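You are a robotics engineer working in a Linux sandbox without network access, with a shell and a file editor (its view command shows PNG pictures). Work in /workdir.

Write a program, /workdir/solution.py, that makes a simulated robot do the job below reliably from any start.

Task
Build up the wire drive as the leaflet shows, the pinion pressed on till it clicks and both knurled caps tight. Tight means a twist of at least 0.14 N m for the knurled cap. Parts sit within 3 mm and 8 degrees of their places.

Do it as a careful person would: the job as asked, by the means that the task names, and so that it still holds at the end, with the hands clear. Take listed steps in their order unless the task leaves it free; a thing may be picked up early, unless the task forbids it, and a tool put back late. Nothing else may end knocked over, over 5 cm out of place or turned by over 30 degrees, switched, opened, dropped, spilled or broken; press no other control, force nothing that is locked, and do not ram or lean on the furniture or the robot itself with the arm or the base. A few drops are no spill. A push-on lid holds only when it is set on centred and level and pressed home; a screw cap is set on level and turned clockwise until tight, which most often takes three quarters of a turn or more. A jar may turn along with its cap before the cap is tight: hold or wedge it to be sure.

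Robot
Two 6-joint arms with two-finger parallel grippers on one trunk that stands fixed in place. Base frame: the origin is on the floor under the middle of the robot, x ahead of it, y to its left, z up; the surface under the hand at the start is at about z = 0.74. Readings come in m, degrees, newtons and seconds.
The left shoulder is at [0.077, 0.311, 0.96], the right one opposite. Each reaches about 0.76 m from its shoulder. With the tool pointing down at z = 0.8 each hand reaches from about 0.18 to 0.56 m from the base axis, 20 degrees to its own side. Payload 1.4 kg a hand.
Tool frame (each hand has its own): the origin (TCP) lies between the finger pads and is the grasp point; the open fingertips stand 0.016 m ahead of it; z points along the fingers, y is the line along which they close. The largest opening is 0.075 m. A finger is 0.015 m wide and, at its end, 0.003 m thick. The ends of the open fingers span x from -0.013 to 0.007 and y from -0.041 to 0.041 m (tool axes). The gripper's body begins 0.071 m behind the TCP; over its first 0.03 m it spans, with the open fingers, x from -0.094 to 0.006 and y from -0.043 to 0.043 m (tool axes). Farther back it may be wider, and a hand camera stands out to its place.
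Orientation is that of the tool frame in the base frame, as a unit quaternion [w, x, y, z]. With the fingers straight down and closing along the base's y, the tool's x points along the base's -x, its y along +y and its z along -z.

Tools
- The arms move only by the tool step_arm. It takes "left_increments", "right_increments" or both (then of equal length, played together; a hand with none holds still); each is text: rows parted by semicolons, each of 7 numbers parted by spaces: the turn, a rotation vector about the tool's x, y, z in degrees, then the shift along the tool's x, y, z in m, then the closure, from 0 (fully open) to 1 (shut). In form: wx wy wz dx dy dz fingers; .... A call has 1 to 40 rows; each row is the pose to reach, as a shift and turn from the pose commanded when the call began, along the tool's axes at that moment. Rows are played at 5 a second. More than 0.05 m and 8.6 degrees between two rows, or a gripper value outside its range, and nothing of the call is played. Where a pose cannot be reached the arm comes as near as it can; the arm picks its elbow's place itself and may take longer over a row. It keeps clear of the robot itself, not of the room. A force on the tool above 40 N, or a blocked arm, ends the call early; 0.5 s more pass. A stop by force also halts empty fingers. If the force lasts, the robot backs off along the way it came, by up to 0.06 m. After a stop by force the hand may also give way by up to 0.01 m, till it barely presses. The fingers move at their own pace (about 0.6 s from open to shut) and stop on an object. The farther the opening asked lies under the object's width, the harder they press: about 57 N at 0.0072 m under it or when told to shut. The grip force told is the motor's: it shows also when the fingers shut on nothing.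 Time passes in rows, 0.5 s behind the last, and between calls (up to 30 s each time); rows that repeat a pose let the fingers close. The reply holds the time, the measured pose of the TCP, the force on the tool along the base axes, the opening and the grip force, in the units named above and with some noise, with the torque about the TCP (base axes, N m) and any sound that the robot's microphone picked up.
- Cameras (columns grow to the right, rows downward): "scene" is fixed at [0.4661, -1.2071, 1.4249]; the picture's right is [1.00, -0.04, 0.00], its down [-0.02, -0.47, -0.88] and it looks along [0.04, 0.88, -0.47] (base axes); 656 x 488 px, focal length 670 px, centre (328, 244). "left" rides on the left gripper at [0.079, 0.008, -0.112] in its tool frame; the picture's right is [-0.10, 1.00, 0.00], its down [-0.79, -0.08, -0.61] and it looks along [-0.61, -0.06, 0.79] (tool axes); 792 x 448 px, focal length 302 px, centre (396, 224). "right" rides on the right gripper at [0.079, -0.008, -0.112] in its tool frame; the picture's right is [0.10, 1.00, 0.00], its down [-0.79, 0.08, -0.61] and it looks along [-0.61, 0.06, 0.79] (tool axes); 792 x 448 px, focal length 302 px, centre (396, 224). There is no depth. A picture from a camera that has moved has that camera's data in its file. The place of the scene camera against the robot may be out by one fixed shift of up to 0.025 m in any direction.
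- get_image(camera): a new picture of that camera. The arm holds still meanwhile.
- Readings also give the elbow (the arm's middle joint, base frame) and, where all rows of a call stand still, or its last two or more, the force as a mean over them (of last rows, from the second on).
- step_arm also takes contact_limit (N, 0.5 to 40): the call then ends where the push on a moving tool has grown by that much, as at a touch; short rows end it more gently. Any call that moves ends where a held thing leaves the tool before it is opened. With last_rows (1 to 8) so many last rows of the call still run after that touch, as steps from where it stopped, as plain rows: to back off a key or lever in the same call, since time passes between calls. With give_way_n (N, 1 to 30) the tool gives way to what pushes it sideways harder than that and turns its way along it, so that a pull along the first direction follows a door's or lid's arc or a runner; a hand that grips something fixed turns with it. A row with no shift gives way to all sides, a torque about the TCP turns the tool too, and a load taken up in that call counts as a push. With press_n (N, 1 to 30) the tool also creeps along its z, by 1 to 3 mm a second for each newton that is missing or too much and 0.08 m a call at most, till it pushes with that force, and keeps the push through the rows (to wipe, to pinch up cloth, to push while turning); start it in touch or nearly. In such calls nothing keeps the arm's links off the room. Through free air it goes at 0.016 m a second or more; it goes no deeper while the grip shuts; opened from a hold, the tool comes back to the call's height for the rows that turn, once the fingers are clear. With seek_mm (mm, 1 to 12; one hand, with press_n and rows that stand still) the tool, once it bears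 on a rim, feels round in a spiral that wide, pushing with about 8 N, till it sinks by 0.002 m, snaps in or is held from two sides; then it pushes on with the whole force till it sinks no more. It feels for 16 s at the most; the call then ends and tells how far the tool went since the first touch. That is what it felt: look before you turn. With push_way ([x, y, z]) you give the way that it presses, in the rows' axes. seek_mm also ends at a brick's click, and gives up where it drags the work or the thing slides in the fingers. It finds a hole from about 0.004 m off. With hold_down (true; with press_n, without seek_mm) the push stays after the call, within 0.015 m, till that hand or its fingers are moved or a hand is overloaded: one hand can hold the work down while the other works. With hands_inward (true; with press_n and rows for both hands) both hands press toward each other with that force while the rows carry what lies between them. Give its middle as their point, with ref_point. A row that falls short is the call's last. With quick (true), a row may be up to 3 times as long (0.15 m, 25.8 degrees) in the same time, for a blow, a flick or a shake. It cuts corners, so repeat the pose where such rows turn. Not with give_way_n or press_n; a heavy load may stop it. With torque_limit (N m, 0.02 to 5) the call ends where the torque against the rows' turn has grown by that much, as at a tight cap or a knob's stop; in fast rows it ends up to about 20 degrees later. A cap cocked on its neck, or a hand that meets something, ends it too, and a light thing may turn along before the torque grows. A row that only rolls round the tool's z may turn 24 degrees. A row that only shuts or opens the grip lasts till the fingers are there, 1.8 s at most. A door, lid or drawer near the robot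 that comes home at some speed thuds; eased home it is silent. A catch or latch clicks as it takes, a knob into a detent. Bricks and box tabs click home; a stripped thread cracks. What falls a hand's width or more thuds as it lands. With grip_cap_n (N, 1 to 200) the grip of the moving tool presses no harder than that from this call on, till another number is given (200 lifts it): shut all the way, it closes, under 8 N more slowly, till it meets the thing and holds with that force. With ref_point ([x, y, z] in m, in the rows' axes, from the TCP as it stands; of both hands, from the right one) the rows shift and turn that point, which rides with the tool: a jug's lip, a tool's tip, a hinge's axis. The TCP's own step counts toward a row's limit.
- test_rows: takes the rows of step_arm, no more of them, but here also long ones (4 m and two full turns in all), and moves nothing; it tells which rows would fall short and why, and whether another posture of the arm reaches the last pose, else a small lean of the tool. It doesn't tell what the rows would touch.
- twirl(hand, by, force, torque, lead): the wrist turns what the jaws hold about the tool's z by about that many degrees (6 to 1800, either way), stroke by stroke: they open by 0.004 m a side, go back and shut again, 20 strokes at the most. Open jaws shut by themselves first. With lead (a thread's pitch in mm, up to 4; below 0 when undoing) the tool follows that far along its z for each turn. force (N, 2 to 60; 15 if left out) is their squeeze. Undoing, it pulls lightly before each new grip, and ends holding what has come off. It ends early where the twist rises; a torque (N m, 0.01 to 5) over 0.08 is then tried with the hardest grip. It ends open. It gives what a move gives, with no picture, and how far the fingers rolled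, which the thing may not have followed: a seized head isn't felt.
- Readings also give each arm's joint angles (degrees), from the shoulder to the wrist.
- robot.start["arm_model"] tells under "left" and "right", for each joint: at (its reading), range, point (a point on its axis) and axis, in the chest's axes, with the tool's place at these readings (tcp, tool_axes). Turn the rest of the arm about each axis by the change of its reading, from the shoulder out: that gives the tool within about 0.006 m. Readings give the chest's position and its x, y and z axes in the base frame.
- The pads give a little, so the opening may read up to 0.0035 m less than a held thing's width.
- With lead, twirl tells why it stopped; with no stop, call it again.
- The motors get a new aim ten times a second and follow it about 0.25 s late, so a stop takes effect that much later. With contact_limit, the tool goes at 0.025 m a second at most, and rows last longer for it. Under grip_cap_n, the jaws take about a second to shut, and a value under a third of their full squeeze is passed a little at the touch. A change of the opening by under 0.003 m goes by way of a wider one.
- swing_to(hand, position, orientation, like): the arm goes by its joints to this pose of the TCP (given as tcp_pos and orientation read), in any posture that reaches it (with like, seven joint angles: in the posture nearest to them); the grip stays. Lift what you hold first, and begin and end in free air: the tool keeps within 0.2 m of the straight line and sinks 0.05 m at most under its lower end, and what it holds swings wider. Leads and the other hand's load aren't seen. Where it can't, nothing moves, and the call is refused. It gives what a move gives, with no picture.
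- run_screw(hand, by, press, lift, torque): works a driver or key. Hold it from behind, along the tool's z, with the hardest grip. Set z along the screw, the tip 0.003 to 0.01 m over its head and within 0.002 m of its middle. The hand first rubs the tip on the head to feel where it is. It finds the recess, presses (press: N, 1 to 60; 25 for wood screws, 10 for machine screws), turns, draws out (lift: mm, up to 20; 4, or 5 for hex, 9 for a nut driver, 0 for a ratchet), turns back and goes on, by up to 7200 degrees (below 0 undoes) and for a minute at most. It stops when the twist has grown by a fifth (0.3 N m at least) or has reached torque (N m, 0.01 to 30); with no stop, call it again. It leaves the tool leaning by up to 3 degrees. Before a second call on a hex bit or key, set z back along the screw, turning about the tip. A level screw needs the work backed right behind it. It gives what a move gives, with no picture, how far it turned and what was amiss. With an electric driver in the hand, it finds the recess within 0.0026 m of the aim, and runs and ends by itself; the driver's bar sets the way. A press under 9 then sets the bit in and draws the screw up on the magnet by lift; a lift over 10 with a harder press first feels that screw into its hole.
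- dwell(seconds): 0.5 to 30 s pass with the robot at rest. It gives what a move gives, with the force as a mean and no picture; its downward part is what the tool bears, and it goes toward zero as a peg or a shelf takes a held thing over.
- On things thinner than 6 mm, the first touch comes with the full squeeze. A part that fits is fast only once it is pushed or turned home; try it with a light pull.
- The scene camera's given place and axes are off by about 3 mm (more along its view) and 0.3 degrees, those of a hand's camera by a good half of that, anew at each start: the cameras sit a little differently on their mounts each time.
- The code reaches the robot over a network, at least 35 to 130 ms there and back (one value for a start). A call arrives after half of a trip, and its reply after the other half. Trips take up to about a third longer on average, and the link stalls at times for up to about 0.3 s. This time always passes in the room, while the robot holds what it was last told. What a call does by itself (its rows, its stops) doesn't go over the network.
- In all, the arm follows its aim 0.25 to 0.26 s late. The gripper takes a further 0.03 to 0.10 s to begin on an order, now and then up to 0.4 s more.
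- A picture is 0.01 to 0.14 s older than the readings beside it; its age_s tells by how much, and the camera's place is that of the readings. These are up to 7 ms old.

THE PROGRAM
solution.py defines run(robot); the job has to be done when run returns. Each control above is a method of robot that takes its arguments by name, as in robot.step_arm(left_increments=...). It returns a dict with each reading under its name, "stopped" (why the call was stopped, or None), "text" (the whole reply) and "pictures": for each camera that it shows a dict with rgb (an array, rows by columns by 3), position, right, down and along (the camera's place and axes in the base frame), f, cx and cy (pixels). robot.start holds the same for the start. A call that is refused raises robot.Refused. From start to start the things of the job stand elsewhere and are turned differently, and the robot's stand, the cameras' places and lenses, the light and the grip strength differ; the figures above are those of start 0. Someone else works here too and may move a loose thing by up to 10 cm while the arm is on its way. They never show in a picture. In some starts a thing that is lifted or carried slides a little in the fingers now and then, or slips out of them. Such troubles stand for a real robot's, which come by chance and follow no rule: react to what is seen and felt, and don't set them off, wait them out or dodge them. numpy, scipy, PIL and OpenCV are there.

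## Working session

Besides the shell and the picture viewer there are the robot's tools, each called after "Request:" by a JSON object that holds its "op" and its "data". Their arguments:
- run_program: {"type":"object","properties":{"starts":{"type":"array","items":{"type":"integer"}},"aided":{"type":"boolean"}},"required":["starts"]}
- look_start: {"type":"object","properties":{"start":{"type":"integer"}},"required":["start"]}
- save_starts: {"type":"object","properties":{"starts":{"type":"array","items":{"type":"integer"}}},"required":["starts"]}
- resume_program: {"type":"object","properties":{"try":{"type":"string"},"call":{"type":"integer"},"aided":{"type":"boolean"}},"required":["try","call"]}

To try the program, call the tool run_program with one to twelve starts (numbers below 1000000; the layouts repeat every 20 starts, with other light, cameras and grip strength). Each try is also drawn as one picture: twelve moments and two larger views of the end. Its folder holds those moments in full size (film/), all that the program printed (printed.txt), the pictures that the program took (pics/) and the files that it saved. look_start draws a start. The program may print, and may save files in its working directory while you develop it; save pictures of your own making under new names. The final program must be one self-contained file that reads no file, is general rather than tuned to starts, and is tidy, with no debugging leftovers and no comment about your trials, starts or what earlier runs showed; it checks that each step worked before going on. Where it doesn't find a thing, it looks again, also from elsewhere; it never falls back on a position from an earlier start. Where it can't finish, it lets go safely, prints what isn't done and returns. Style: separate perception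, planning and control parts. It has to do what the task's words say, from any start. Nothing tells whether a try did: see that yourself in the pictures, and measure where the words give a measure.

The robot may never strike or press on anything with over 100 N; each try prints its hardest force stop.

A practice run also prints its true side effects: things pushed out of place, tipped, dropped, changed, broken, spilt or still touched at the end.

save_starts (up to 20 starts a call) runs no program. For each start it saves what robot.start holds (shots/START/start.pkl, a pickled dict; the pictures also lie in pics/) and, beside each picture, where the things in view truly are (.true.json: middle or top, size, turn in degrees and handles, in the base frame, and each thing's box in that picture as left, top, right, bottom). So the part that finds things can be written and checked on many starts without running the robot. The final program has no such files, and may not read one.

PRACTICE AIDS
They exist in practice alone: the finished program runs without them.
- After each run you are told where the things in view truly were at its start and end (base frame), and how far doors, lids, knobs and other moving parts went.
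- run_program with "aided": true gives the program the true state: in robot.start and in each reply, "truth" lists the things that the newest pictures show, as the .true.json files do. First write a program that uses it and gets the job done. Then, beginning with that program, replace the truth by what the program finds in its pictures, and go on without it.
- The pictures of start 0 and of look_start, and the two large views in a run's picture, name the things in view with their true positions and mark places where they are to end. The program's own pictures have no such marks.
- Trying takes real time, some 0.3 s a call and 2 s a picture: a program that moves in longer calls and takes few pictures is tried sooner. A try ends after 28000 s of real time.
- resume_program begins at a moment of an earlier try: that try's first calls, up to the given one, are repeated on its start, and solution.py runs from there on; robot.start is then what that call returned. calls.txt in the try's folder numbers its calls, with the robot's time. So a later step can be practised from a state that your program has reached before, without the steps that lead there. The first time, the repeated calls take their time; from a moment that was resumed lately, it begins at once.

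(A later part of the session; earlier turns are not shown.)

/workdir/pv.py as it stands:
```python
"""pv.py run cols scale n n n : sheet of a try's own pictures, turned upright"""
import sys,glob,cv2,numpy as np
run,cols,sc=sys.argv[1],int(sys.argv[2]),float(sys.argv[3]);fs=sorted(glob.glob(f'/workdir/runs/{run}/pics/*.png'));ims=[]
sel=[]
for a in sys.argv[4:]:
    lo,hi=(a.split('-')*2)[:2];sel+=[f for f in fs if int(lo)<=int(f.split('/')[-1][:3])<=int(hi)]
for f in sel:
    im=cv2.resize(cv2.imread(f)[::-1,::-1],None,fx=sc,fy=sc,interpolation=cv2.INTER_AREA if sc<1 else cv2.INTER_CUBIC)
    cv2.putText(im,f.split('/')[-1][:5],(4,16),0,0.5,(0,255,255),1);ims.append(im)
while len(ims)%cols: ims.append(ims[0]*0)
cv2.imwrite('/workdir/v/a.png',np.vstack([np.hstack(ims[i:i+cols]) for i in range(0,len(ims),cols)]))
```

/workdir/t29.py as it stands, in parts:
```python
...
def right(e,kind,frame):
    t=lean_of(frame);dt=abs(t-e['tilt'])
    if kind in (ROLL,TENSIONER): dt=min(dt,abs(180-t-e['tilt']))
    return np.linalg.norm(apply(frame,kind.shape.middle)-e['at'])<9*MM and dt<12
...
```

```bash
cd /workdir && cat src/e_find.py; ls runs/053_start215/pics/*.png | sed 's/.*\///' | tr '\n' ' '
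```

```text
# ----------------------------------------------------------------------------
# Perception: finding the housing, and finding parts on the bench by their colours
# ----------------------------------------------------------------------------

SEARCH_MIDDLE = (0.52, -0.04, 0.74 + PLATE_HEIGHT)
WORK_AREA = np.array([(-0.30, -0.56), (0.32, 0.60)])

# Each stuff's brightness, red over green and green over blue, as logarithms
# against those of the bench, and how much they vary.
STUFFS = {
    "bench": ((-0.1, 0.0, 0.0), (0.35, 0.045, 0.045)),
    "steel": ((0.28, 0.15, 0.14), (0.28, 0.05, 0.045)),
    "cream": ((0.44, 0.20, 0.25), (0.22, 0.05, 0.05)),
    "black": ((-0.65, 0.17, 0.16), (0.28, 0.07, 0.07)),
    "orange": ((0.14, 0.60, 0.48), (0.28, 0.17, 0.2)),
    "red": ((0.0, 1.0, 0.19), (0.4, 0.3, 0.09)),
    "brass": ((-0.05, 0.38, 0.85), (0.4, 0.1, 0.17)),
    "wood": ((0.0, 0.41, 0.44), (0.28, 0.055, 0.07)),
    "blue": ((0.0, -0.27, -0.38), (0.35, 0.12, 0.11)),
}
GROUNDS = ("bench", "wood")


def grid(area, step, height):
    xs, ys = (np.arange(low, high, step) for low, high in np.transpose(area))
    return np.c_[np.stack(np.meshgrid(xs, ys), axis=-1).reshape(-1, 2), np.full(len(xs) * len(ys), height)]


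def find_housing(view):
    priors = [level_pose((x, y, 0)) for x in (-0.08, 0, 0.08) for y in (-0.08, 0, 0.08)]
    return search_shape(view, HOUSING, priors, spread((25, 25, 10), (3, 3, 7)), 8)


class Palette:
    """How likely each pixel of a view shows each stuff."""

    def __init__(self, view):
        self.view = view
        logs = np.log(view.image + 8) @ np.float32([[1 / 3, 1, 0], [1 / 3, -1, 1], [1 / 3, 0, -1]])
        ground = grid(WORK_AREA, 0.01, BENCH)
        columns, rows = view.project(ground[view.shows(ground)]).astype(int).T
        samples = logs[rows, columns] if len(rows) > 30 else logs.reshape(-1, 3)
        blueness = -samples[:, 1] - samples[:, 2]
        logs -= np.median(samples[blueness > np.percentile(blueness, 80) - 0.12], axis=0)
        benchlike = np.exp(-0.5 * np.sum((logs / np.float32((0.45, 0.04, 0.04))) ** 2, axis=2))
        light, cover = (cv2.blur(cv2.blur(layer, (45, 45)), (45, 45))
                        for layer in (logs[..., 0] * benchlike, benchlike))
        logs[..., 0] -= light / (cover + 0.05)
        likes = {stuff: np.exp(-0.5 * np.sum(((logs - np.float32(mean)) / np.float32(deviation)) ** 2, axis=2))
                 for stuff, (mean, deviation) in STUFFS.items()}
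        total = sum(likes.values()) + 0.004
        self.shares = {stuff: like / total for stuff, like in likes.items()}
        self.shares["shiny"] = np.maximum(self.shares["steel"], 0.6 * (1 - self.shares["bench"] - self.shares["red"]))

    def share(self, stuff, points):
        return self.view.sample(self.shares[stuff], points)

    def likeness(self, kind, origins, rotation):
        """How well the colours bear out a part of this kind at each origin, from 0 to 1."""
        score = np.ones(len(origins))
        for stuff, spots in kind.spots.items():
            hopeful = score > 0.3
            points = origins[hopeful, None] + spots @ rotation.T
            share = self.share(stuff, points)
            if stuff in GROUNDS:
                share = 0.17 + 0.83 * np.maximum(share, self.share(stuff, points + UP * kind.height))
            score[hopeful] *= 0.1 + 0.9 * share.mean(1)
        return score

    def guesses(self, kind, area, count):
        """The likeliest places within an area, each as a list of upright poses that differ in yaw."""
        stuff, spots = next(iter(kind.spots.items()))
        anchors = grid(area, 2.5 * MM, BENCH + kind.rest + spots[0, 2])
        anchors = anchors[self.share(stuff, anchors) > 0.4]
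        anchors = anchors[self.view.shows(anchors) & (np.linalg.norm(anchors - self.view.camera[:3, 3], axis=1) < 0.52)]
        trials = []
        for yaw in kind.yaws:
            origins = anchors - turn_z(yaw) @ spots[0]
            middles = origins + turn_z(yaw) @ kind.shape.middle
            scores = self.likeness(kind, origins, turn_z(yaw))
            trials.append(np.c_[scores, np.full(len(origins), yaw), origins, middles])
        trials, places = np.vstack(trials), []
        trials = trials[trials[:, 0] > 0.3]
        trials = trials[np.argsort(-trials[:, 0])]
        while len(places) < count and len(trials):
            near = np.linalg.norm(trials[:, 5:] - trials[0, 5:], axis=1) < 20 * MM
            rivals, trials, poses = trials[near], trials[~near], []
            while len(poses) < 5 and len(rivals):
                poses.append(level_pose(rivals[0, 2:5], rivals[0, 1]))
                rivals = rivals[(np.abs(wrap(rivals[:, 1] - rivals[0, 1])) > 10) & (rivals[:, 0] > 0.8 * rivals[0, 0])]
            places.append(poses)
        return places


class Part:
    """A part, with how well the best picture bore it out and from how far that was taken."""

    def __init__(self, kind, frame, score=1.0, distance=0.0):
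        self.kind, self.frame, self.score, self.distance = kind, frame, score, distance

    @property
    def middle(self):
        return apply(self.frame, self.kind.shape.middle)

    @property
    def is_stray(self):
        return not self.kind.is_laid_out(self.frame)

    @property
    def rise(self):
        """How far to lift it before it is carried off."""
        return HOVER + self.kind.entry * (self.middle[2] > BENCH + 22 * MM)

    def is_like(self, other):
        angle = distance_between(self.kind.spun_like(self.frame, other.frame), other.frame)[1]
        return self.kind is other.kind and np.linalg.norm(self.middle - other.middle) < 12 * MM and angle < 20

    def meets(self, other):
        return self.kind.shape.meets(self.frame, other.kind.shape, other.frame)


def sight_part(palette, kind, guesses):
    """The part that a picture may show near one of these poses; its score joins its colours' and its edges'."""
    view, guess = palette.view, guesses[0]
    if kind.rest:
        view = view.behind(HOLDER, guess)
    fit = search_shape(view, kind.shape, guesses, resting_doubt(guess, 3), 2)
    score = fit.score * palette.likeness(kind, fit.frame[None, :3, 3], fit.frame[:3, :3])[0]
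    return Part(kind, slid_to(guess, fit.frame), score, distance_between(view.camera, guess)[0])


000_left.png 000_right.png 000_scene.png 003_right.png 006_right.png 008_right.png 011_right.png 013_right.png 016_right.png 018_right.png 022_left.png 026_left.png 028_left.png 031_left.png 033_left.png 036_left.png 038_left.png 041_left.png 043_left.png 047_left.png 050_left.png 053_left.png 057_left.png 065_left.png 067_left.png 071_left.png 074_left.png 077_left.png 080_left.png 086_left.png 089_left.png 091_left.png 094_left.png 098_left.png 100_left.png 104_left.png 109_left.png 113_right.png 116_right.png 119_right.png 122_right.png 125_right.png 128_right.png 133_right.png 137_left.png 139_left.png 144_left.png 147_left.png 149_left.png 155_left.png 160_left.png 164_right.png 166_right.png 169_right.png 173_right.png 175_right.png 180_right.png 186_right.png 188_right.png 190_right.png 194_right.png 201_right.png 204_right.png 206_right.png 209_right.png 211_right.png 213_right.png 215_right.png 218_right.png 220_right.png 222_right.png 224_right.png 227_right.png 229_right.png 231_right.png 233_right.png 236_right.png 238_right.png 240_right.png 242_right.png 245_right.png 247_right.png 249_right.png 252_right.png 255_left.png 258_left.png 260_left.png 263_left.png 265_left.png 267_left.png 269_left.png 271_left.png 273_left.png 275_left.png 278_left.png 280_left.png 282_left.png 285_right.png 289_left.png 292_right.png 296_left.png 298_left.png 300_left.png 302_left.png 304_left.png 307_left.png 309_left.png 311_left.png 313_left.png 315_left.png 317_left.png 321_right.png 323_right.png 325_right.png 327_right.png 329_right.png 331_right.png 334_right.png 336_right.png 338_right.png 340_right.png 342_right.png 344_right.png 347_right.png 350_right.png 352_right.png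 354_right.png 356_right.png 358_right.png 361_right.png 363_right.png 365_right.png 367_right.png 369_right.png 371_right.png 373_right.png 376_right.png 378_right.png 380_right.png 382_right.png 384_right.png 386_right.png 388_right.png 391_right.png 393_right.png 395_right.png 398_left.png 400_left.png 402_left.png 405_left.png 407_left.png 409_left.png 411_left.png 413_left.png 415_left.png 417_left.png 
```

```bash
cd /workdir && python pv.py 053_start215 3 0.66 186-213
```

```text
(no output)
```

View /workdir/v/a.png

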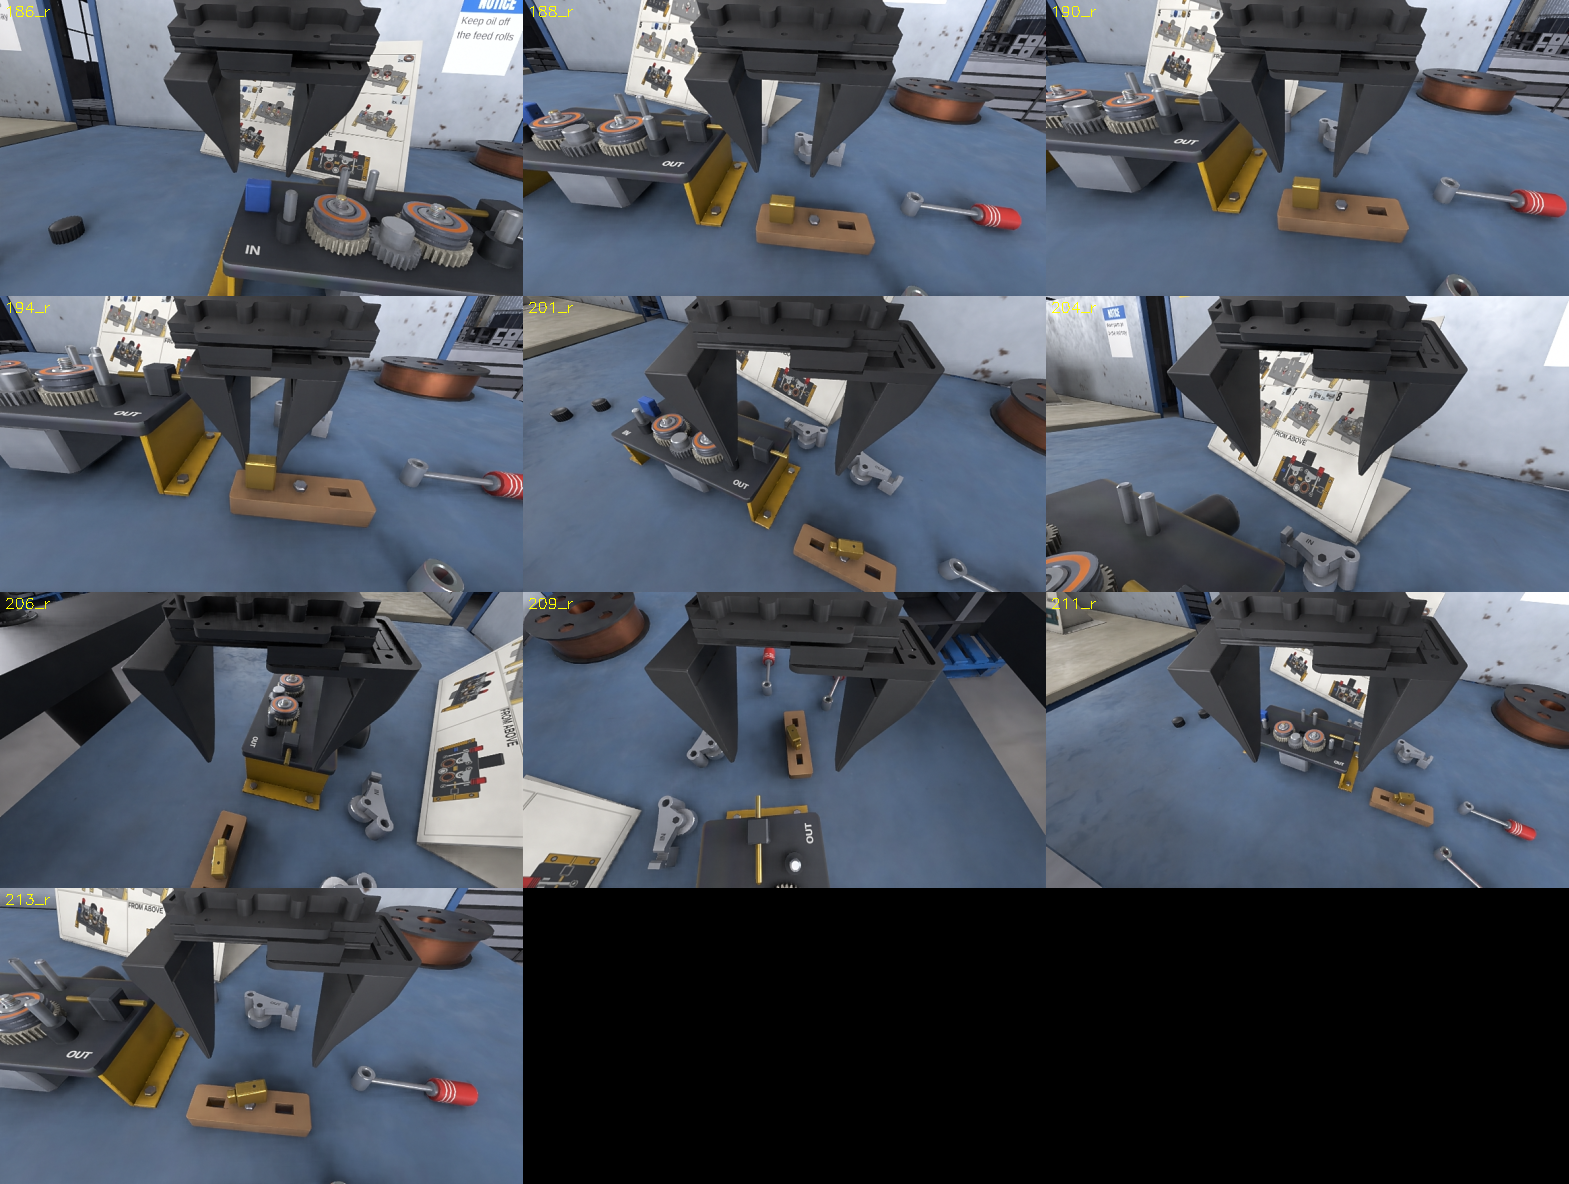

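```bash
cd /workdir && cat src/g_plan.py
```

```text
# ----------------------------------------------------------------------------
# Planning: what stands where, grips that suit both ends of a part's way,
# and paths around things. All poses are in the housing's frame.
# ----------------------------------------------------------------------------

PAD, FINGERTIP = np.array([0, 0, 11.5 * MM]), np.array([0, 0, 15.5 * MM])
TILTS = (-30, -20, -10, 0, 8, 14, 20, 25, 30, 35, 40, 44, 50, 55)
LEAST_PLAY, STROKE_PLAY = 5 * MM, 14 * MM
RELAY_AREA = np.array([(-0.14, -0.34), (0.05, 0.42)])


class Scene:
    """What is believed to stand where."""

    def __init__(self):
        self.loose, self.fitted, self.holders = [], [], {}

    def loose_of(self, kind):
        return [part for part in self.loose if part.kind is kind]

    def unfitted(self, kind):
        return sum(step[0] is kind for step in STEPS) - sum(part.kind is kind for part in self.fitted)

    def fixtures(self, without=None):
        """The housing, first, with what is fitted to it, as (shape, pose)."""
        return [(HOUSING, np.eye(4))] + [(part.kind.shape, part.frame) for part in self.fitted if part is not without]

    def things(self, without=None):
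        holders = [(HOLDER, frame) for frame in self.holders.values()]
        loose = [(part.kind.shape, part.frame) for part in self.loose if part is not without]
        return self.fixtures(without) + holders + loose

    def landmark(self):
        """The housing as one shape with the round parts on it, which sit most exactly; and all other things."""
        shape, others = Shape().join(HOUSING), self.things()[1 + len(self.fitted):]
        for part in self.fitted:
            if part.kind.is_round:
                shape.join(part.kind.shape, part.frame[:3, 3], 0.5)
            else:
                others.append((part.kind.shape, part.frame))
        return shape.done(20), others

    def add(self, part):
        self.loose.append(part)
        if part.kind.rest and not part.is_stray:
            self.holders[part.kind] = part.frame

    def admit(self, new):
        """Takes in a sighting, unless it is faint or a better one stands against it."""
        kind = new.kind
        if new.score < 0.2 or any(kind.shape.meets(new.frame, *fixture) for fixture in self.fixtures()):
            return
        known = next((part for part in self.loose if part.is_like(new)), None)
        if known:
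            if new.score / new.distance > known.score / max(known.distance, 0.2):
                known.frame, known.distance = new.frame, new.distance
            known.score = max(known.score, new.score)
            self.loose.remove(known)
            self.add(known)
        else:
            rivals = [part for part in self.loose if part.meets(new) or new.meets(part)]
            kin = [part for part in self.loose_of(kind) if part not in rivals]
            if len(kin) >= self.unfitted(kind) and new.score < 0.45:
                rivals.append(min(kin, key=lambda part: part.score))
            if any(part.score >= new.score for part in rivals):
                return
            log('  new', kind.name, '%.2f' % new.score, mm(new.frame[:3, 3]), round(yaw_of(new.frame)), [part.kind.name for part in rivals]) #D
            self.loose = [part for part in self.loose if part not in rivals]
            self.add(new)


class Terrain:
    """The heights of things on a millimetre grid, widened by several margins."""

    MARGINS = (1, 2, 3, 4, 6, 10, 15)
    CORNER = WORK_AREA[0]

    def __init__(self, things):
        heights = np.full(np.round((WORK_AREA[1] - self.CORNER) / MM).astype(int), BENCH, np.float32)
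        for shape, frame in things:
            for planes, _, _, corners in shape.solids:
                cells = (apply(frame, corners)[:, :2] - self.CORNER) / MM
                low, high = (np.clip(edge, 0, heights.shape).astype(int) for edge in (cells.min(0), cells.max(0) + 1))
                normals = planes[:, :3] @ frame[:3, :3].T
                places = (np.moveaxis(np.mgrid[low[0]:high[0], low[1]:high[1]], 0, -1) + 0.5) * MM + self.CORNER
                rises = np.where(np.abs(normals[:, 2]) < 1e-4, 1e-4, normals[:, 2])
                levels = (normals @ frame[:3, 3] - planes[:, 3] - places @ normals[:, :2].T) / rises
                top, bottom = levels[..., rises > 0].min(-1), levels[..., rises < 0].max(-1)
                patch = heights[low[0]:high[0], low[1]:high[1]]
                patch[...] = np.where(top > bottom, np.maximum(patch, top), patch)
        self.things, self.maps, self.highest = things, [], heights.max()
        for growth in np.diff((0,) + self.MARGINS):
            span = np.arange(-growth, growth + 1)
            reach = growth + (0.5 if len(self.maps) % 2 else 0.2)
            heights = cv2.dilate(heights, np.uint8(np.hypot(span, span[:, None]) <= reach))
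            self.maps.append(heights)

    def gap(self, points):
        """Roughly how far the points keep from the things themselves, under overhangs too."""
        return min(shape.gap(apply(inverse(frame), points)) for shape, frame in self.things)

    def clearance(self, frames, cloud, above=np.inf):
        """The widest margin that the cloud keeps at each pose, in m; 0 if none.
        Upward it need keep no more than `above`."""
        frames = np.float32(frames)
        points = frames[:, None, :3, 3] + np.float32(cloud) @ frames[:, :3, :3].transpose(0, 2, 1)
        owner, index = np.nonzero(points[..., 2] < self.highest + self.MARGINS[-1] * MM)
        points = points[owner, index]
        cells = np.clip(((points[:, :2] - self.CORNER) / MM).astype(int), 0, np.array(self.maps[0].shape) - 1)
        result, heights = np.full(len(frames), self.MARGINS[-1] * MM), points[:, 2]
        for level in reversed(range(len(self.MARGINS))):
            near = heights < self.maps[level][cells[:, 0], cells[:, 1]] + min(self.MARGINS[level] * MM, above)
            owner, cells, heights = owner[near], cells[near], heights[near]
            result[owner] = self.MARGINS[level - 1] * MM if level else 0.0
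        return result


class Grip:
    """A hold with the hand's yaw, tilt and roll, and so the tool's pose in the part's frame."""

    def __init__(self, hold, yaw, tilt, roll=0):
        self.yaw, self.tilt = yaw, tilt #D
        rotation = turn((np.radians(roll), 0, 0)) @ tool_rotation(yaw, tilt)
        self.hold, self.tool = hold, pose(hold.middle - rotation @ PAD, rotation)
        self.slant = 180 - lean_of(self.tool)

    def keeps_clear(self, shape):
        """Whether the hand comes in and shuts without meeting the rest of the part."""
        wide, narrow = (hand_cloud(self.hold.width + play) for play in (self.hold.play, 2.5 * MM))
        ways_in = [wide + np.array([x, 0, -12]) * MM for x in (-4, 4)]
        return shape.gap(apply(self.tool, np.vstack([wide, narrow] + ways_in))) > 0.5 * MM

    def leaning(self, angle):
        """The part's pose when it leans by this angle, so that the hand slants that much less."""
        return pose(rotation=turn(np.radians(angle) * unit(np.cross(UP, self.tool[:3, 2]))))


@functools.lru_cache(None)
def usual_grips(kind):
    return [Grip(hold, yaw, tilt) for hold in kind.holds for yaw in hold.yaws for tilt in TILTS]


@functools.lru_cache(None)
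def all_grips(kind):
    return [Grip(hold, *angles) for hold in kind.holds + kind.spare_holds
            for angles in itertools.product(hold.yaws, range(-180, 180, 5), hold.rolls)]


class Move:
    """One hand takes a part with a grip, as if it stood at `source`, and brings it to `target`."""

    def __init__(self, side, grip, source, target, cost):
        self.side, self.grip, self.source, self.target, self.cost = side, grip, source, target, cost


def backed_off(tools, distance):
    """Tool poses drawn back, half along the vertical and half along their fingers."""
    return shifted(tools, distance * unit(UP - tools[..., :3, 2]))


class Planner:
    # The hand's camera and wrist in the tool's frame, and how far they must keep from the robot's axis.
    HINDMOST, TRUNK_RADIUS = np.array([(0.086, 0, -0.121, 1), (-0.044, 0, -0.205, 1)]), 0.21
    # The box around the housing with its parts, and how far the joint at the forearm's end must keep from it.
    BULK, FOREARM_RADIUS = np.array([(-38, -108, -68), (73, 108, 30)]) * MM, 70 * MM

    def __init__(self, calibration):
        self.calibration, self.failures = calibration, []

    def misgiving(self, side, grip):
        """The extra cost of a grip that is like those of moves which have failed."""
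        alike = [move.grip for move in self.failures if move.side == side and move.grip.hold is grip.hold]
        return 5 * sum(distance_between(other.tool, grip.tool)[1] < 12 for other in alike) ** 2

    def postures(self, side, tools):
        """The postures for these tool poses, and the room each leaves: below 0 if out of reach."""
        angles, reached = self.calibration.readings_for(side, tools)
        hindmost = (self.calibration.housing @ tools @ self.HINDMOST.T)[:, :2]
        reached &= np.linalg.norm(hindmost, axis=1).min(1) > self.TRUNK_RADIUS
        chain = self.calibration.chains[side]
        forearm = apply(inverse(self.calibration.housing), chain.forward(angles)[2][:, Chain.WRIST])
        reached &= np.linalg.norm(forearm - np.clip(forearm, *self.BULK), axis=1) > self.FOREARM_RADIUS
        return angles, np.where(reached, chain.room(angles), -99.0)

    def strain(self, side, tools, rise):
        """What it costs to work at each pose and to rise from it; infinite if out of reach."""
        costs = np.full(len(tools), np.inf)
        slant = np.degrees(np.arccos(np.clip(-tools[:, 2, 2], -1, 1)))
        hopeful = np.flatnonzero(slant < 65)
        if len(hopeful):
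            angles, room = self.postures(side, tools[hopeful])
            good = room >= 2
            hopeful, angles, room = hopeful[good], angles[good], room[good]
        if len(hopeful):
            room = np.minimum(room, self.postures(side, raised(tools[hopeful], rise))[1])
            wrist = np.degrees(np.abs(angles[:, 4:] - (np.pi / 2, 0))) @ (0.05, 0.02)
            costs[hopeful] = np.where(room < 2, np.inf, 0.8 * np.maximum(12 - room, 0) + wrist)
        return costs + 0.1 * slant + 0.3 * np.maximum(slant - 35, 0)

    @staticmethod
    def crowding(tools, opening, terrain):
        """What it costs to come so near to things; infinite if the hand would touch one."""
        cloud = hand_cloud(opening)
        body = cloud[:, 2] < -25 * MM
        room = terrain.clearance(tools, cloud[body])
        free = room - 2 * MM
        for back in (0, 12 * MM, 25 * MM):
            free = np.minimum(free, terrain.clearance(backed_off(tools, back), cloud[~body], 0.8 * MM))
        costs = 3.0 * np.maximum(4 - free / MM, 0) + 0.4 * np.maximum(10 - room / MM, 0)
        return np.where(free < 0.5 * MM, np.inf, costs)

    def costs(self, side, frames, grips, rise, terrain, play=LEAST_PLAY):
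        """The cost of each grip at each pose of a part, as an array of grips by poses."""
        tools = (frames[None] @ np.array([grip.tool for grip in grips])[:, None]).reshape(-1, 4, 4)
        costs = self.strain(side, tools, rise)
        for hold in {grip.hold for grip in grips}:
            chosen = np.repeat([grip.hold is hold for grip in grips], len(frames)) & np.isfinite(costs)
            costs[chosen] += hold.cost / 2 + self.crowding(tools[chosen], hold.width + min(hold.play, play), terrain)
        return costs.reshape(len(grips), len(frames))

    def opening(self, tool, hold, terrain):
        """How wide to open: so that the fingers keep as far from the part as from its neighbours."""
        for play in np.arange(hold.play, LEAST_PLAY, -2 * MM):
            cloud = hand_cloud(hold.width + play)
            if terrain.clearance(tool[None], cloud[cloud[:, 2] > -45 * MM], 0.0)[0] >= min(play / 2, 3 * MM):
                return hold.width + play
        return hold.width + min(hold.play, LEAST_PLAY)

    def ends(self, kind, frame, rise, terrain, grips):
        """For each hand and grip that suits a part at this pose: the cost, and the pose as spun for it."""
        frames, ends = kind.spun(frame), {}
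        for side in self.calibration.chains:
            for grip, costs in zip(grips, self.costs(side, frames, grips, rise, terrain)):
                if np.isfinite(costs.min()):
                    ends[side, grip] = costs.min() + self.misgiving(side, grip), frames[costs.argmin()]
        return ends

    def settings(self, kind, seat, terrain):
        """The ends that suit a part both on its seat and swung aside on its way there."""
        setting = kind.entry + HOVER, terrain, usual_grips(kind)
        ends = self.ends(kind, seat, *setting)
        aside = self.ends(kind, kind.swung(seat), *setting) if kind.swing else ends
        return {key: (max(cost, aside[key][0]), frame) for key, (cost, frame) in ends.items() if key in aside}

    @staticmethod
    def direct(takings, settings):
        """The cheapest move between two ends, or None."""
        moves = [Move(*key, takings[key][1], settings[key][1], takings[key][0] + settings[key][0])
                 for key in takings if key in settings]
        return min(moves, key=lambda move: move.cost, default=None)

    def shortlist(self, kind, ends):
        """Yields for each hand the few best of these grips, with their costs and poses."""
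        for side in self.calibration.chains:
            grips = sorted((grip for hand, grip in ends if hand == side),
                           key=lambda grip: ends[side, grip][0] + 1.5 * max(grip.slant - 45, 0))
            usable = (grip for grip in grips if grip in usual_grips(kind) or grip.keeps_clear(kind.shape))
            for grip in itertools.islice(usable, 4):
                yield (side, grip, *ends[side, grip])

    def relay(self, kind, takings, settings, terrain):
        """The move to a free spot on the bench that makes for the cheapest way on, or None.
        A fallen part that the hand cannot turn upright at once is let go leaning as little as may be,
        and so that it can be gripped again with the hand slanting the other way."""
        room = grid(np.array([(-0.02, -0.02), (0.021, 0.021)]), 0.005, 0.02)
        spots = [spot for spot in grid(RELAY_AREA, 0.06, BENCH) if terrain.clearance(pose(spot)[None], room)[0] > 0.01]
        yaws = range(0, 360, 20)
        places = np.array([level_pose(spot, yaw) for spot in spots for yaw in yaws])

        def costs_at(side, grip, lean=0.0, height=0.0):
            frames = places @ kind.resting_on(grip.leaning(lean), height)
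            cramped = terrain.clearance(frames, kind.shape.cloud, -1 * MM) < 11 * MM
            return frames, np.where(cramped, np.inf, self.costs(side, frames, [grip], HOVER, terrain)[0])

        onward, moves = np.full(len(places), 70.0), []
        for side, grip, cost, _ in self.shortlist(kind, settings):
            onward = np.minimum(onward, cost + costs_at(side, grip)[1])
        alike = onward.reshape(len(spots), min(len(kind.spins), len(yaws)), -1)
        onward = np.broadcast_to(alike.min(1, keepdims=True), alike.shape).ravel()
        for side, grip, cost, source in self.shortlist(kind, takings):
            for lean in np.unique(np.maximum(grip.slant - np.r_[0, 15, 30:56:5], 0).round()):
                frames, costs = costs_at(side, grip, lean)
                if np.isfinite(costs.min()):
                    costs += cost + 20 * np.linalg.norm(frames[:, :3, 3] - source[:3, 3], axis=1)
                    regrip = np.minimum(costs_at(side, grip, grip.slant + 42, 40 * MM)[1], 60)
                    costs += 80 + 2 * lean + regrip if lean else onward
                    moves.append(Move(side, grip, source, frames[costs.argmin()], costs.min()))
                    break
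        return min((move for move in moves if np.isfinite(move.cost)), key=lambda move: move.cost, default=None)

    @staticmethod
    def shoves():
        """Yields ways to slide a part: the heading of its far side, the shift, the fingertip's offset
        to the side and its depth, and rotations of the tool. The fingers either lie flat across the part,
        which reaches farthest, or stand steeply behind it."""
        for heading, veer, offset in itertools.product(range(-100, 101, 4), (-20, 0, 20), (-5 * MM, 0, 5 * MM)):
            flat = [tool_rotation(heading, tilt) @ turn_z(roll) for tilt in (45, 52, 58, 63) for roll in (-90, 90)]
            for length in (60 * MM, 85 * MM):
                yield heading, turn_z(heading + veer) @ (-length, 0, 0), offset, 0.0, flat
        steep = [tool_rotation(yaw, tilt) @ turn_z(roll)
                 for yaw in range(-120, 121, 30) for tilt in (15, 35) for roll in (-90, 0, 90)]
        for heading, length in itertools.product(range(-180, 180, 12), (35 * MM, 60 * MM)):
            yield heading, turn_z(heading) @ (-length, 0, 0), 0.0, 5 * MM, steep

    def shove(self, part, terrain):
        """How to slide out a part that no grip suits: the hand, the tool's pose with its shut fingers
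        just beyond the part's upper edge, and the shift; or None. It is not pushed behind the housing,
        and off the plate only as a last resort."""
        body = apply(part.frame, part.kind.shape.cloud)
        crown = body[body[:, 2] > body[:, 2].max() - 2 * MM]
        middle, shares, options = np.r_[crown[:, :2].mean(0), body[:, 2].max()], np.linspace(0, 1, 5), []

        def shadow(point):
            return max(135 * MM - abs(point[1]), 0) * (point[0] > 70 * MM)

        @functools.lru_cache(None)
        def hindrance(*shift):
            gaps = np.array([terrain.gap(body + share * np.array(shift)) for share in shares])
            end = middle + shift
            if (gaps.min() < min(gaps[0] - 1.5 * MM, 2 * MM) or shadow(end) > shadow(middle)
                    or end[0] > max(middle[0] + 12 * MM, 60 * MM)):
                return np.inf
            room = terrain.clearance(pose(shift)[None], body, -1 * MM)[0] + np.minimum(gaps, 30 * MM).mean()
            return 50 * (end[2] > 0 > ground_at(end)) + (0.3 * shadow(end) - room) / MM

        for heading, shift, offset, depth, rotations in self.shoves():
            awkwardness = hindrance(*shift) + (0.1 * abs(shift @ turn_z(heading)[:, 1]) + 0.4 * abs(offset)) / MM
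            if np.isinf(awkwardness):
                continue
            ahead, aside, _ = ((crown - middle) @ turn_z(heading)).T
            tip = middle + turn_z(heading) @ (ahead[np.abs(aside) < 7 * MM].max(initial=0) + 9 * MM, offset, 0)
            tools = np.array([pose(tip + share * shift - r @ FINGERTIP, r) for r in rotations for share in shares])
            crowding = np.maximum(4 - terrain.clearance(raised(tools, -depth), hand_cloud(0.0), 0.8 * MM) / MM, 0)
            for side in self.calibration.chains:
                costs = self.strain(side, tools, HOVER) + np.where(crowding < 3.5, 6 * crowding, np.inf)
                for tool, way in zip(tools[::len(shares)], costs.reshape(len(rotations), -1)):
                    options.append((way.mean() + awkwardness, side, tool, shift))
        best = min(options, key=lambda option: option[0], default=[np.inf])
        return best[1:] if np.isfinite(best[0]) else None

    def stroke(self, cap, terrain):
        """The longest clockwise turn of a cap about its axis: the hand, the tool's pose at the start,
        and the angle; or None. The elbow stays well bent, since a stretched arm wanders."""
        frames = np.array([cap @ level_pose((0, 0, 0), -spin) for spin in range(0, 720, 6)])
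        grips, strokes = usual_grips(CAP), []
        for side in self.calibration.chains:
            one_round = self.costs(side, frames[:60], grips, HOVER, terrain, STROKE_PLAY)
            for grip, costs in zip(grips, np.tile(one_round, 2)):
                postures = self.postures(side, frames @ grip.tool)[0]
                good = np.r_[np.abs(np.diff(postures, axis=0)).max(1) < 0.2, False] & (costs < 12)
                good &= postures[:, Chain.ELBOW] > np.radians(50)
                for first in np.flatnonzero(good[:60]):
                    count = min(np.argmin(good[first:]), 26)
                    if count > 6:
                        cost = costs[first:first + count].mean() - count
                        strokes.append((cost, side, frames[first] @ grip.tool, 6 * (count - 1)))
        return min(strokes, key=lambda stroke: stroke[0])[1:] if strokes else None

    def lifted(self, side, tool, height):
        """The posture with the tool raised, and drawn toward the shoulder if its reach calls for it."""
        shoulder = apply(inverse(self.calibration.housing), self.calibration.chains[side].shoulder)
        inward = unit((shoulder - tool[:3, 3]) * (1, 1, 0))
        tools = [shifted(tool, UP * height + inward * pull) for pull in np.arange(0, 0.15, 0.01)]
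        angles, room = self.postures(side, tools)
        return angles[np.argmax(room >= 0)] if np.any(room >= 0) else None

    def route(self, side, angles, goal, cloud, terrain):
        """Postures that lead to the goal, clear of the terrain and no higher than need be; or None."""
        (last,), (room,) = self.postures(side, [goal])
        if room < -6:
            return None
        ends = np.array([self.calibration.tools(side, angles), goal])
        snug = terrain.clearance(ends, cloud)

        def is_clear(first, second):
            steps = np.linspace(first, second, 2 + int(np.degrees(np.abs(second - first).max()) / 1.5))
            tools = self.calibration.tools(side, steps)
            away = np.linalg.norm(tools[:, None, :3, 3] - ends[:, :3, 3], axis=2)
            needed = np.minimum((snug - 2.5 * MM + 0.12 * away).min(1), 14 * MM)
            return np.all(terrain.clearance(tools, cloud) >= needed)

        def ways_up(tool, posture):
            """For each height, a posture that can be reached straight up or else veering to a side."""
            yield 0.0, posture
            for rise in (0.02, 0.045, 0.08, 0.12, 0.17, 0.23):
                for veer in np.vstack([np.zeros(3), Shape.spokes(UP, 8) * 0.35 * rise]):
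                    via = self.lifted(side, shifted(tool, veer), rise)
                    if via is not None and is_clear(posture, via):
                        yield rise, via
                        break

        firsts, seconds = dict(ways_up(ends[0], angles)), dict(ways_up(goal, last))
        for up, down in sorted(itertools.product(firsts, seconds), key=sum):
            if is_clear(firsts[up], seconds[down]):
                return np.array([firsts[up], seconds[down], last])
        return None
```

```bash
cd /workdir && ls runs/053_start204/pics/*.png | sed 's/.*\///; s/_right.png/r/; s/_left.png/l/' | tail -90 | tr '\n' ' '; python pv.py 053_start204 5 0.42 520-640
```

```text
173r 176r 180r 182r 184r 187r 190r 195r 197r 199r 203r 206r 208r 211r 217r 220l 222l 226l 229l 231l 234l 238l 242r 318r 322l 324l 327l 331l 333l 337l 341l 344r 401r 403r 405r 410r 412r 414r 418r 421r 423r 427r 429r 431r 436r 438r 441r 444r 452l 454l 457l 461l 463l 468l 474l 477r 479r 483r 486r 488r 494r 500r 502r 504r 506r 509r 512r 514r 519r 524r 526r 530r 532r 534r 536r 538r 540r 543r 546r 554r 556r 558r 560r 562r 564r 567r 570r 572r 575r 580r 
```

View /workdir/v/a.png

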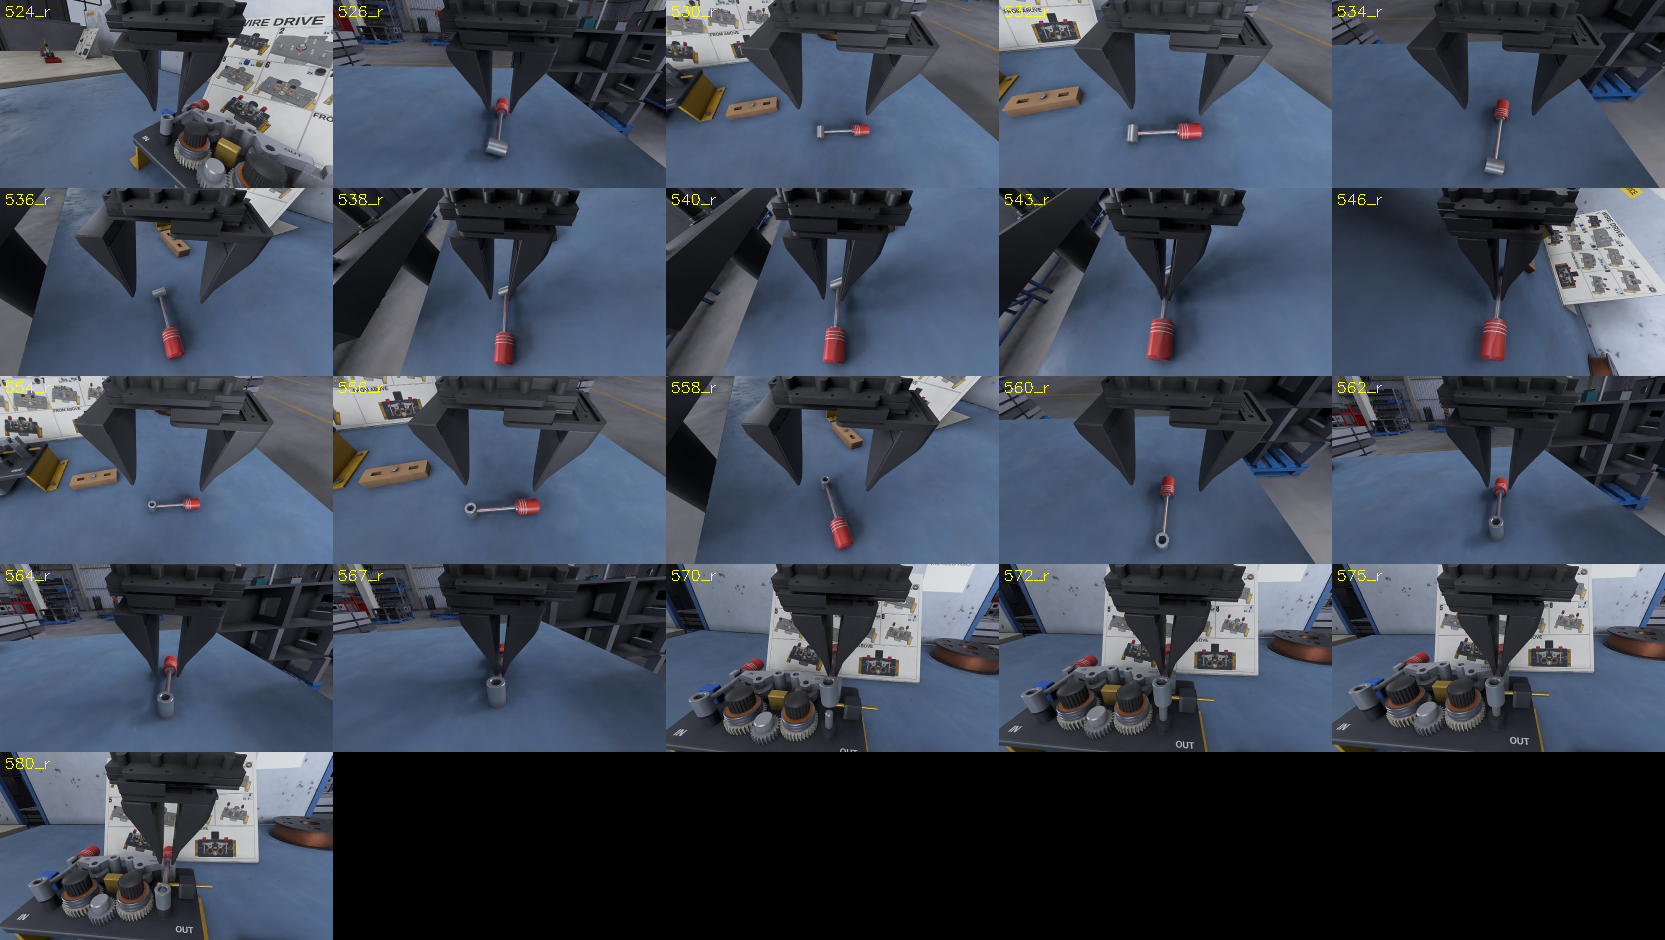

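```bash
cd /workdir && python pv.py 053_start204 5 0.42 11-16 401-444 477-519
```

```text
(no output)
```

View /workdir/v/a.png

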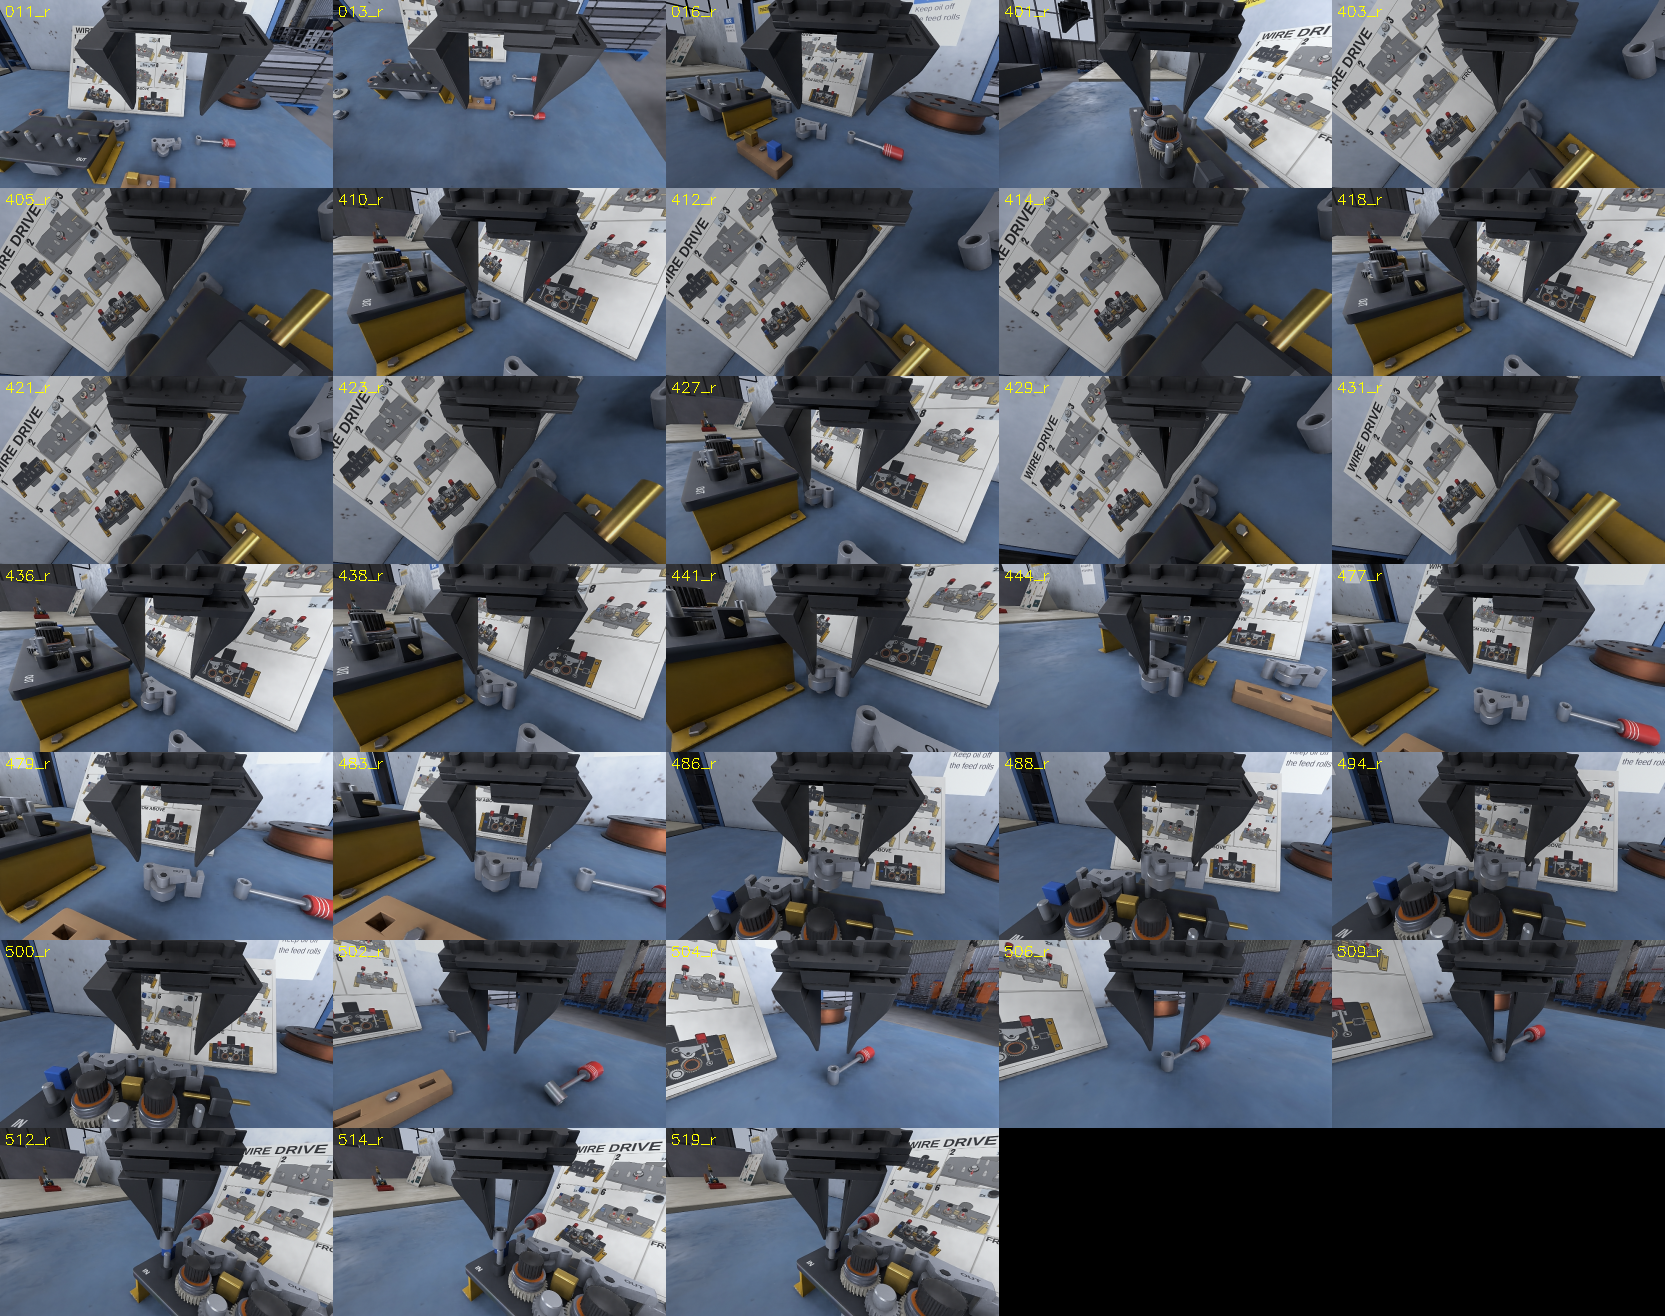

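```bash
cd /workdir && ls runs/053_start204/pics/*right.png | sed 's/.*\///; s/_right.png//' | head -40 | tr '\n' ' '; python - <<'E'
import glob,cv2,numpy as np
fs=[f for f in sorted(glob.glob('/workdir/runs/053_start204/pics/*right.png')) if int(f.split('/')[-1][:3])<400]
ims=[]
for f in fs:
    im=cv2.resize(cv2.imread(f)[::-1,::-1],None,fx=.42,fy=.42,interpolation=cv2.INTER_AREA);cv2.putText(im,f.split('/')[-1][:5],(4,16),0,0.5,(0,255,255),1);ims.append(im)
while len(ims)%5: ims.append(ims[0]*0)
cv2.imwrite('/workdir/v/a.png',np.vstack([np.hstack(ims[i:i+5]) for i in range(0,len(ims),5)]))
E
ls runs/053_start204/film
```

```text
000 003 006 008 011 013 016 018 043 045 049 052 055 058 171 173 176 180 182 184 187 190 195 197 199 203 206 208 211 217 242 318 344 401 403 405 410 412 414 418 00_0s.png
01_50s.png
02_83s.png
03_126s.png
04_182s.png
05_258s.png
06_327s.png
07_456s.png
08_635s.png
09_832s.png
10_927s.png
11_1029s.png
```

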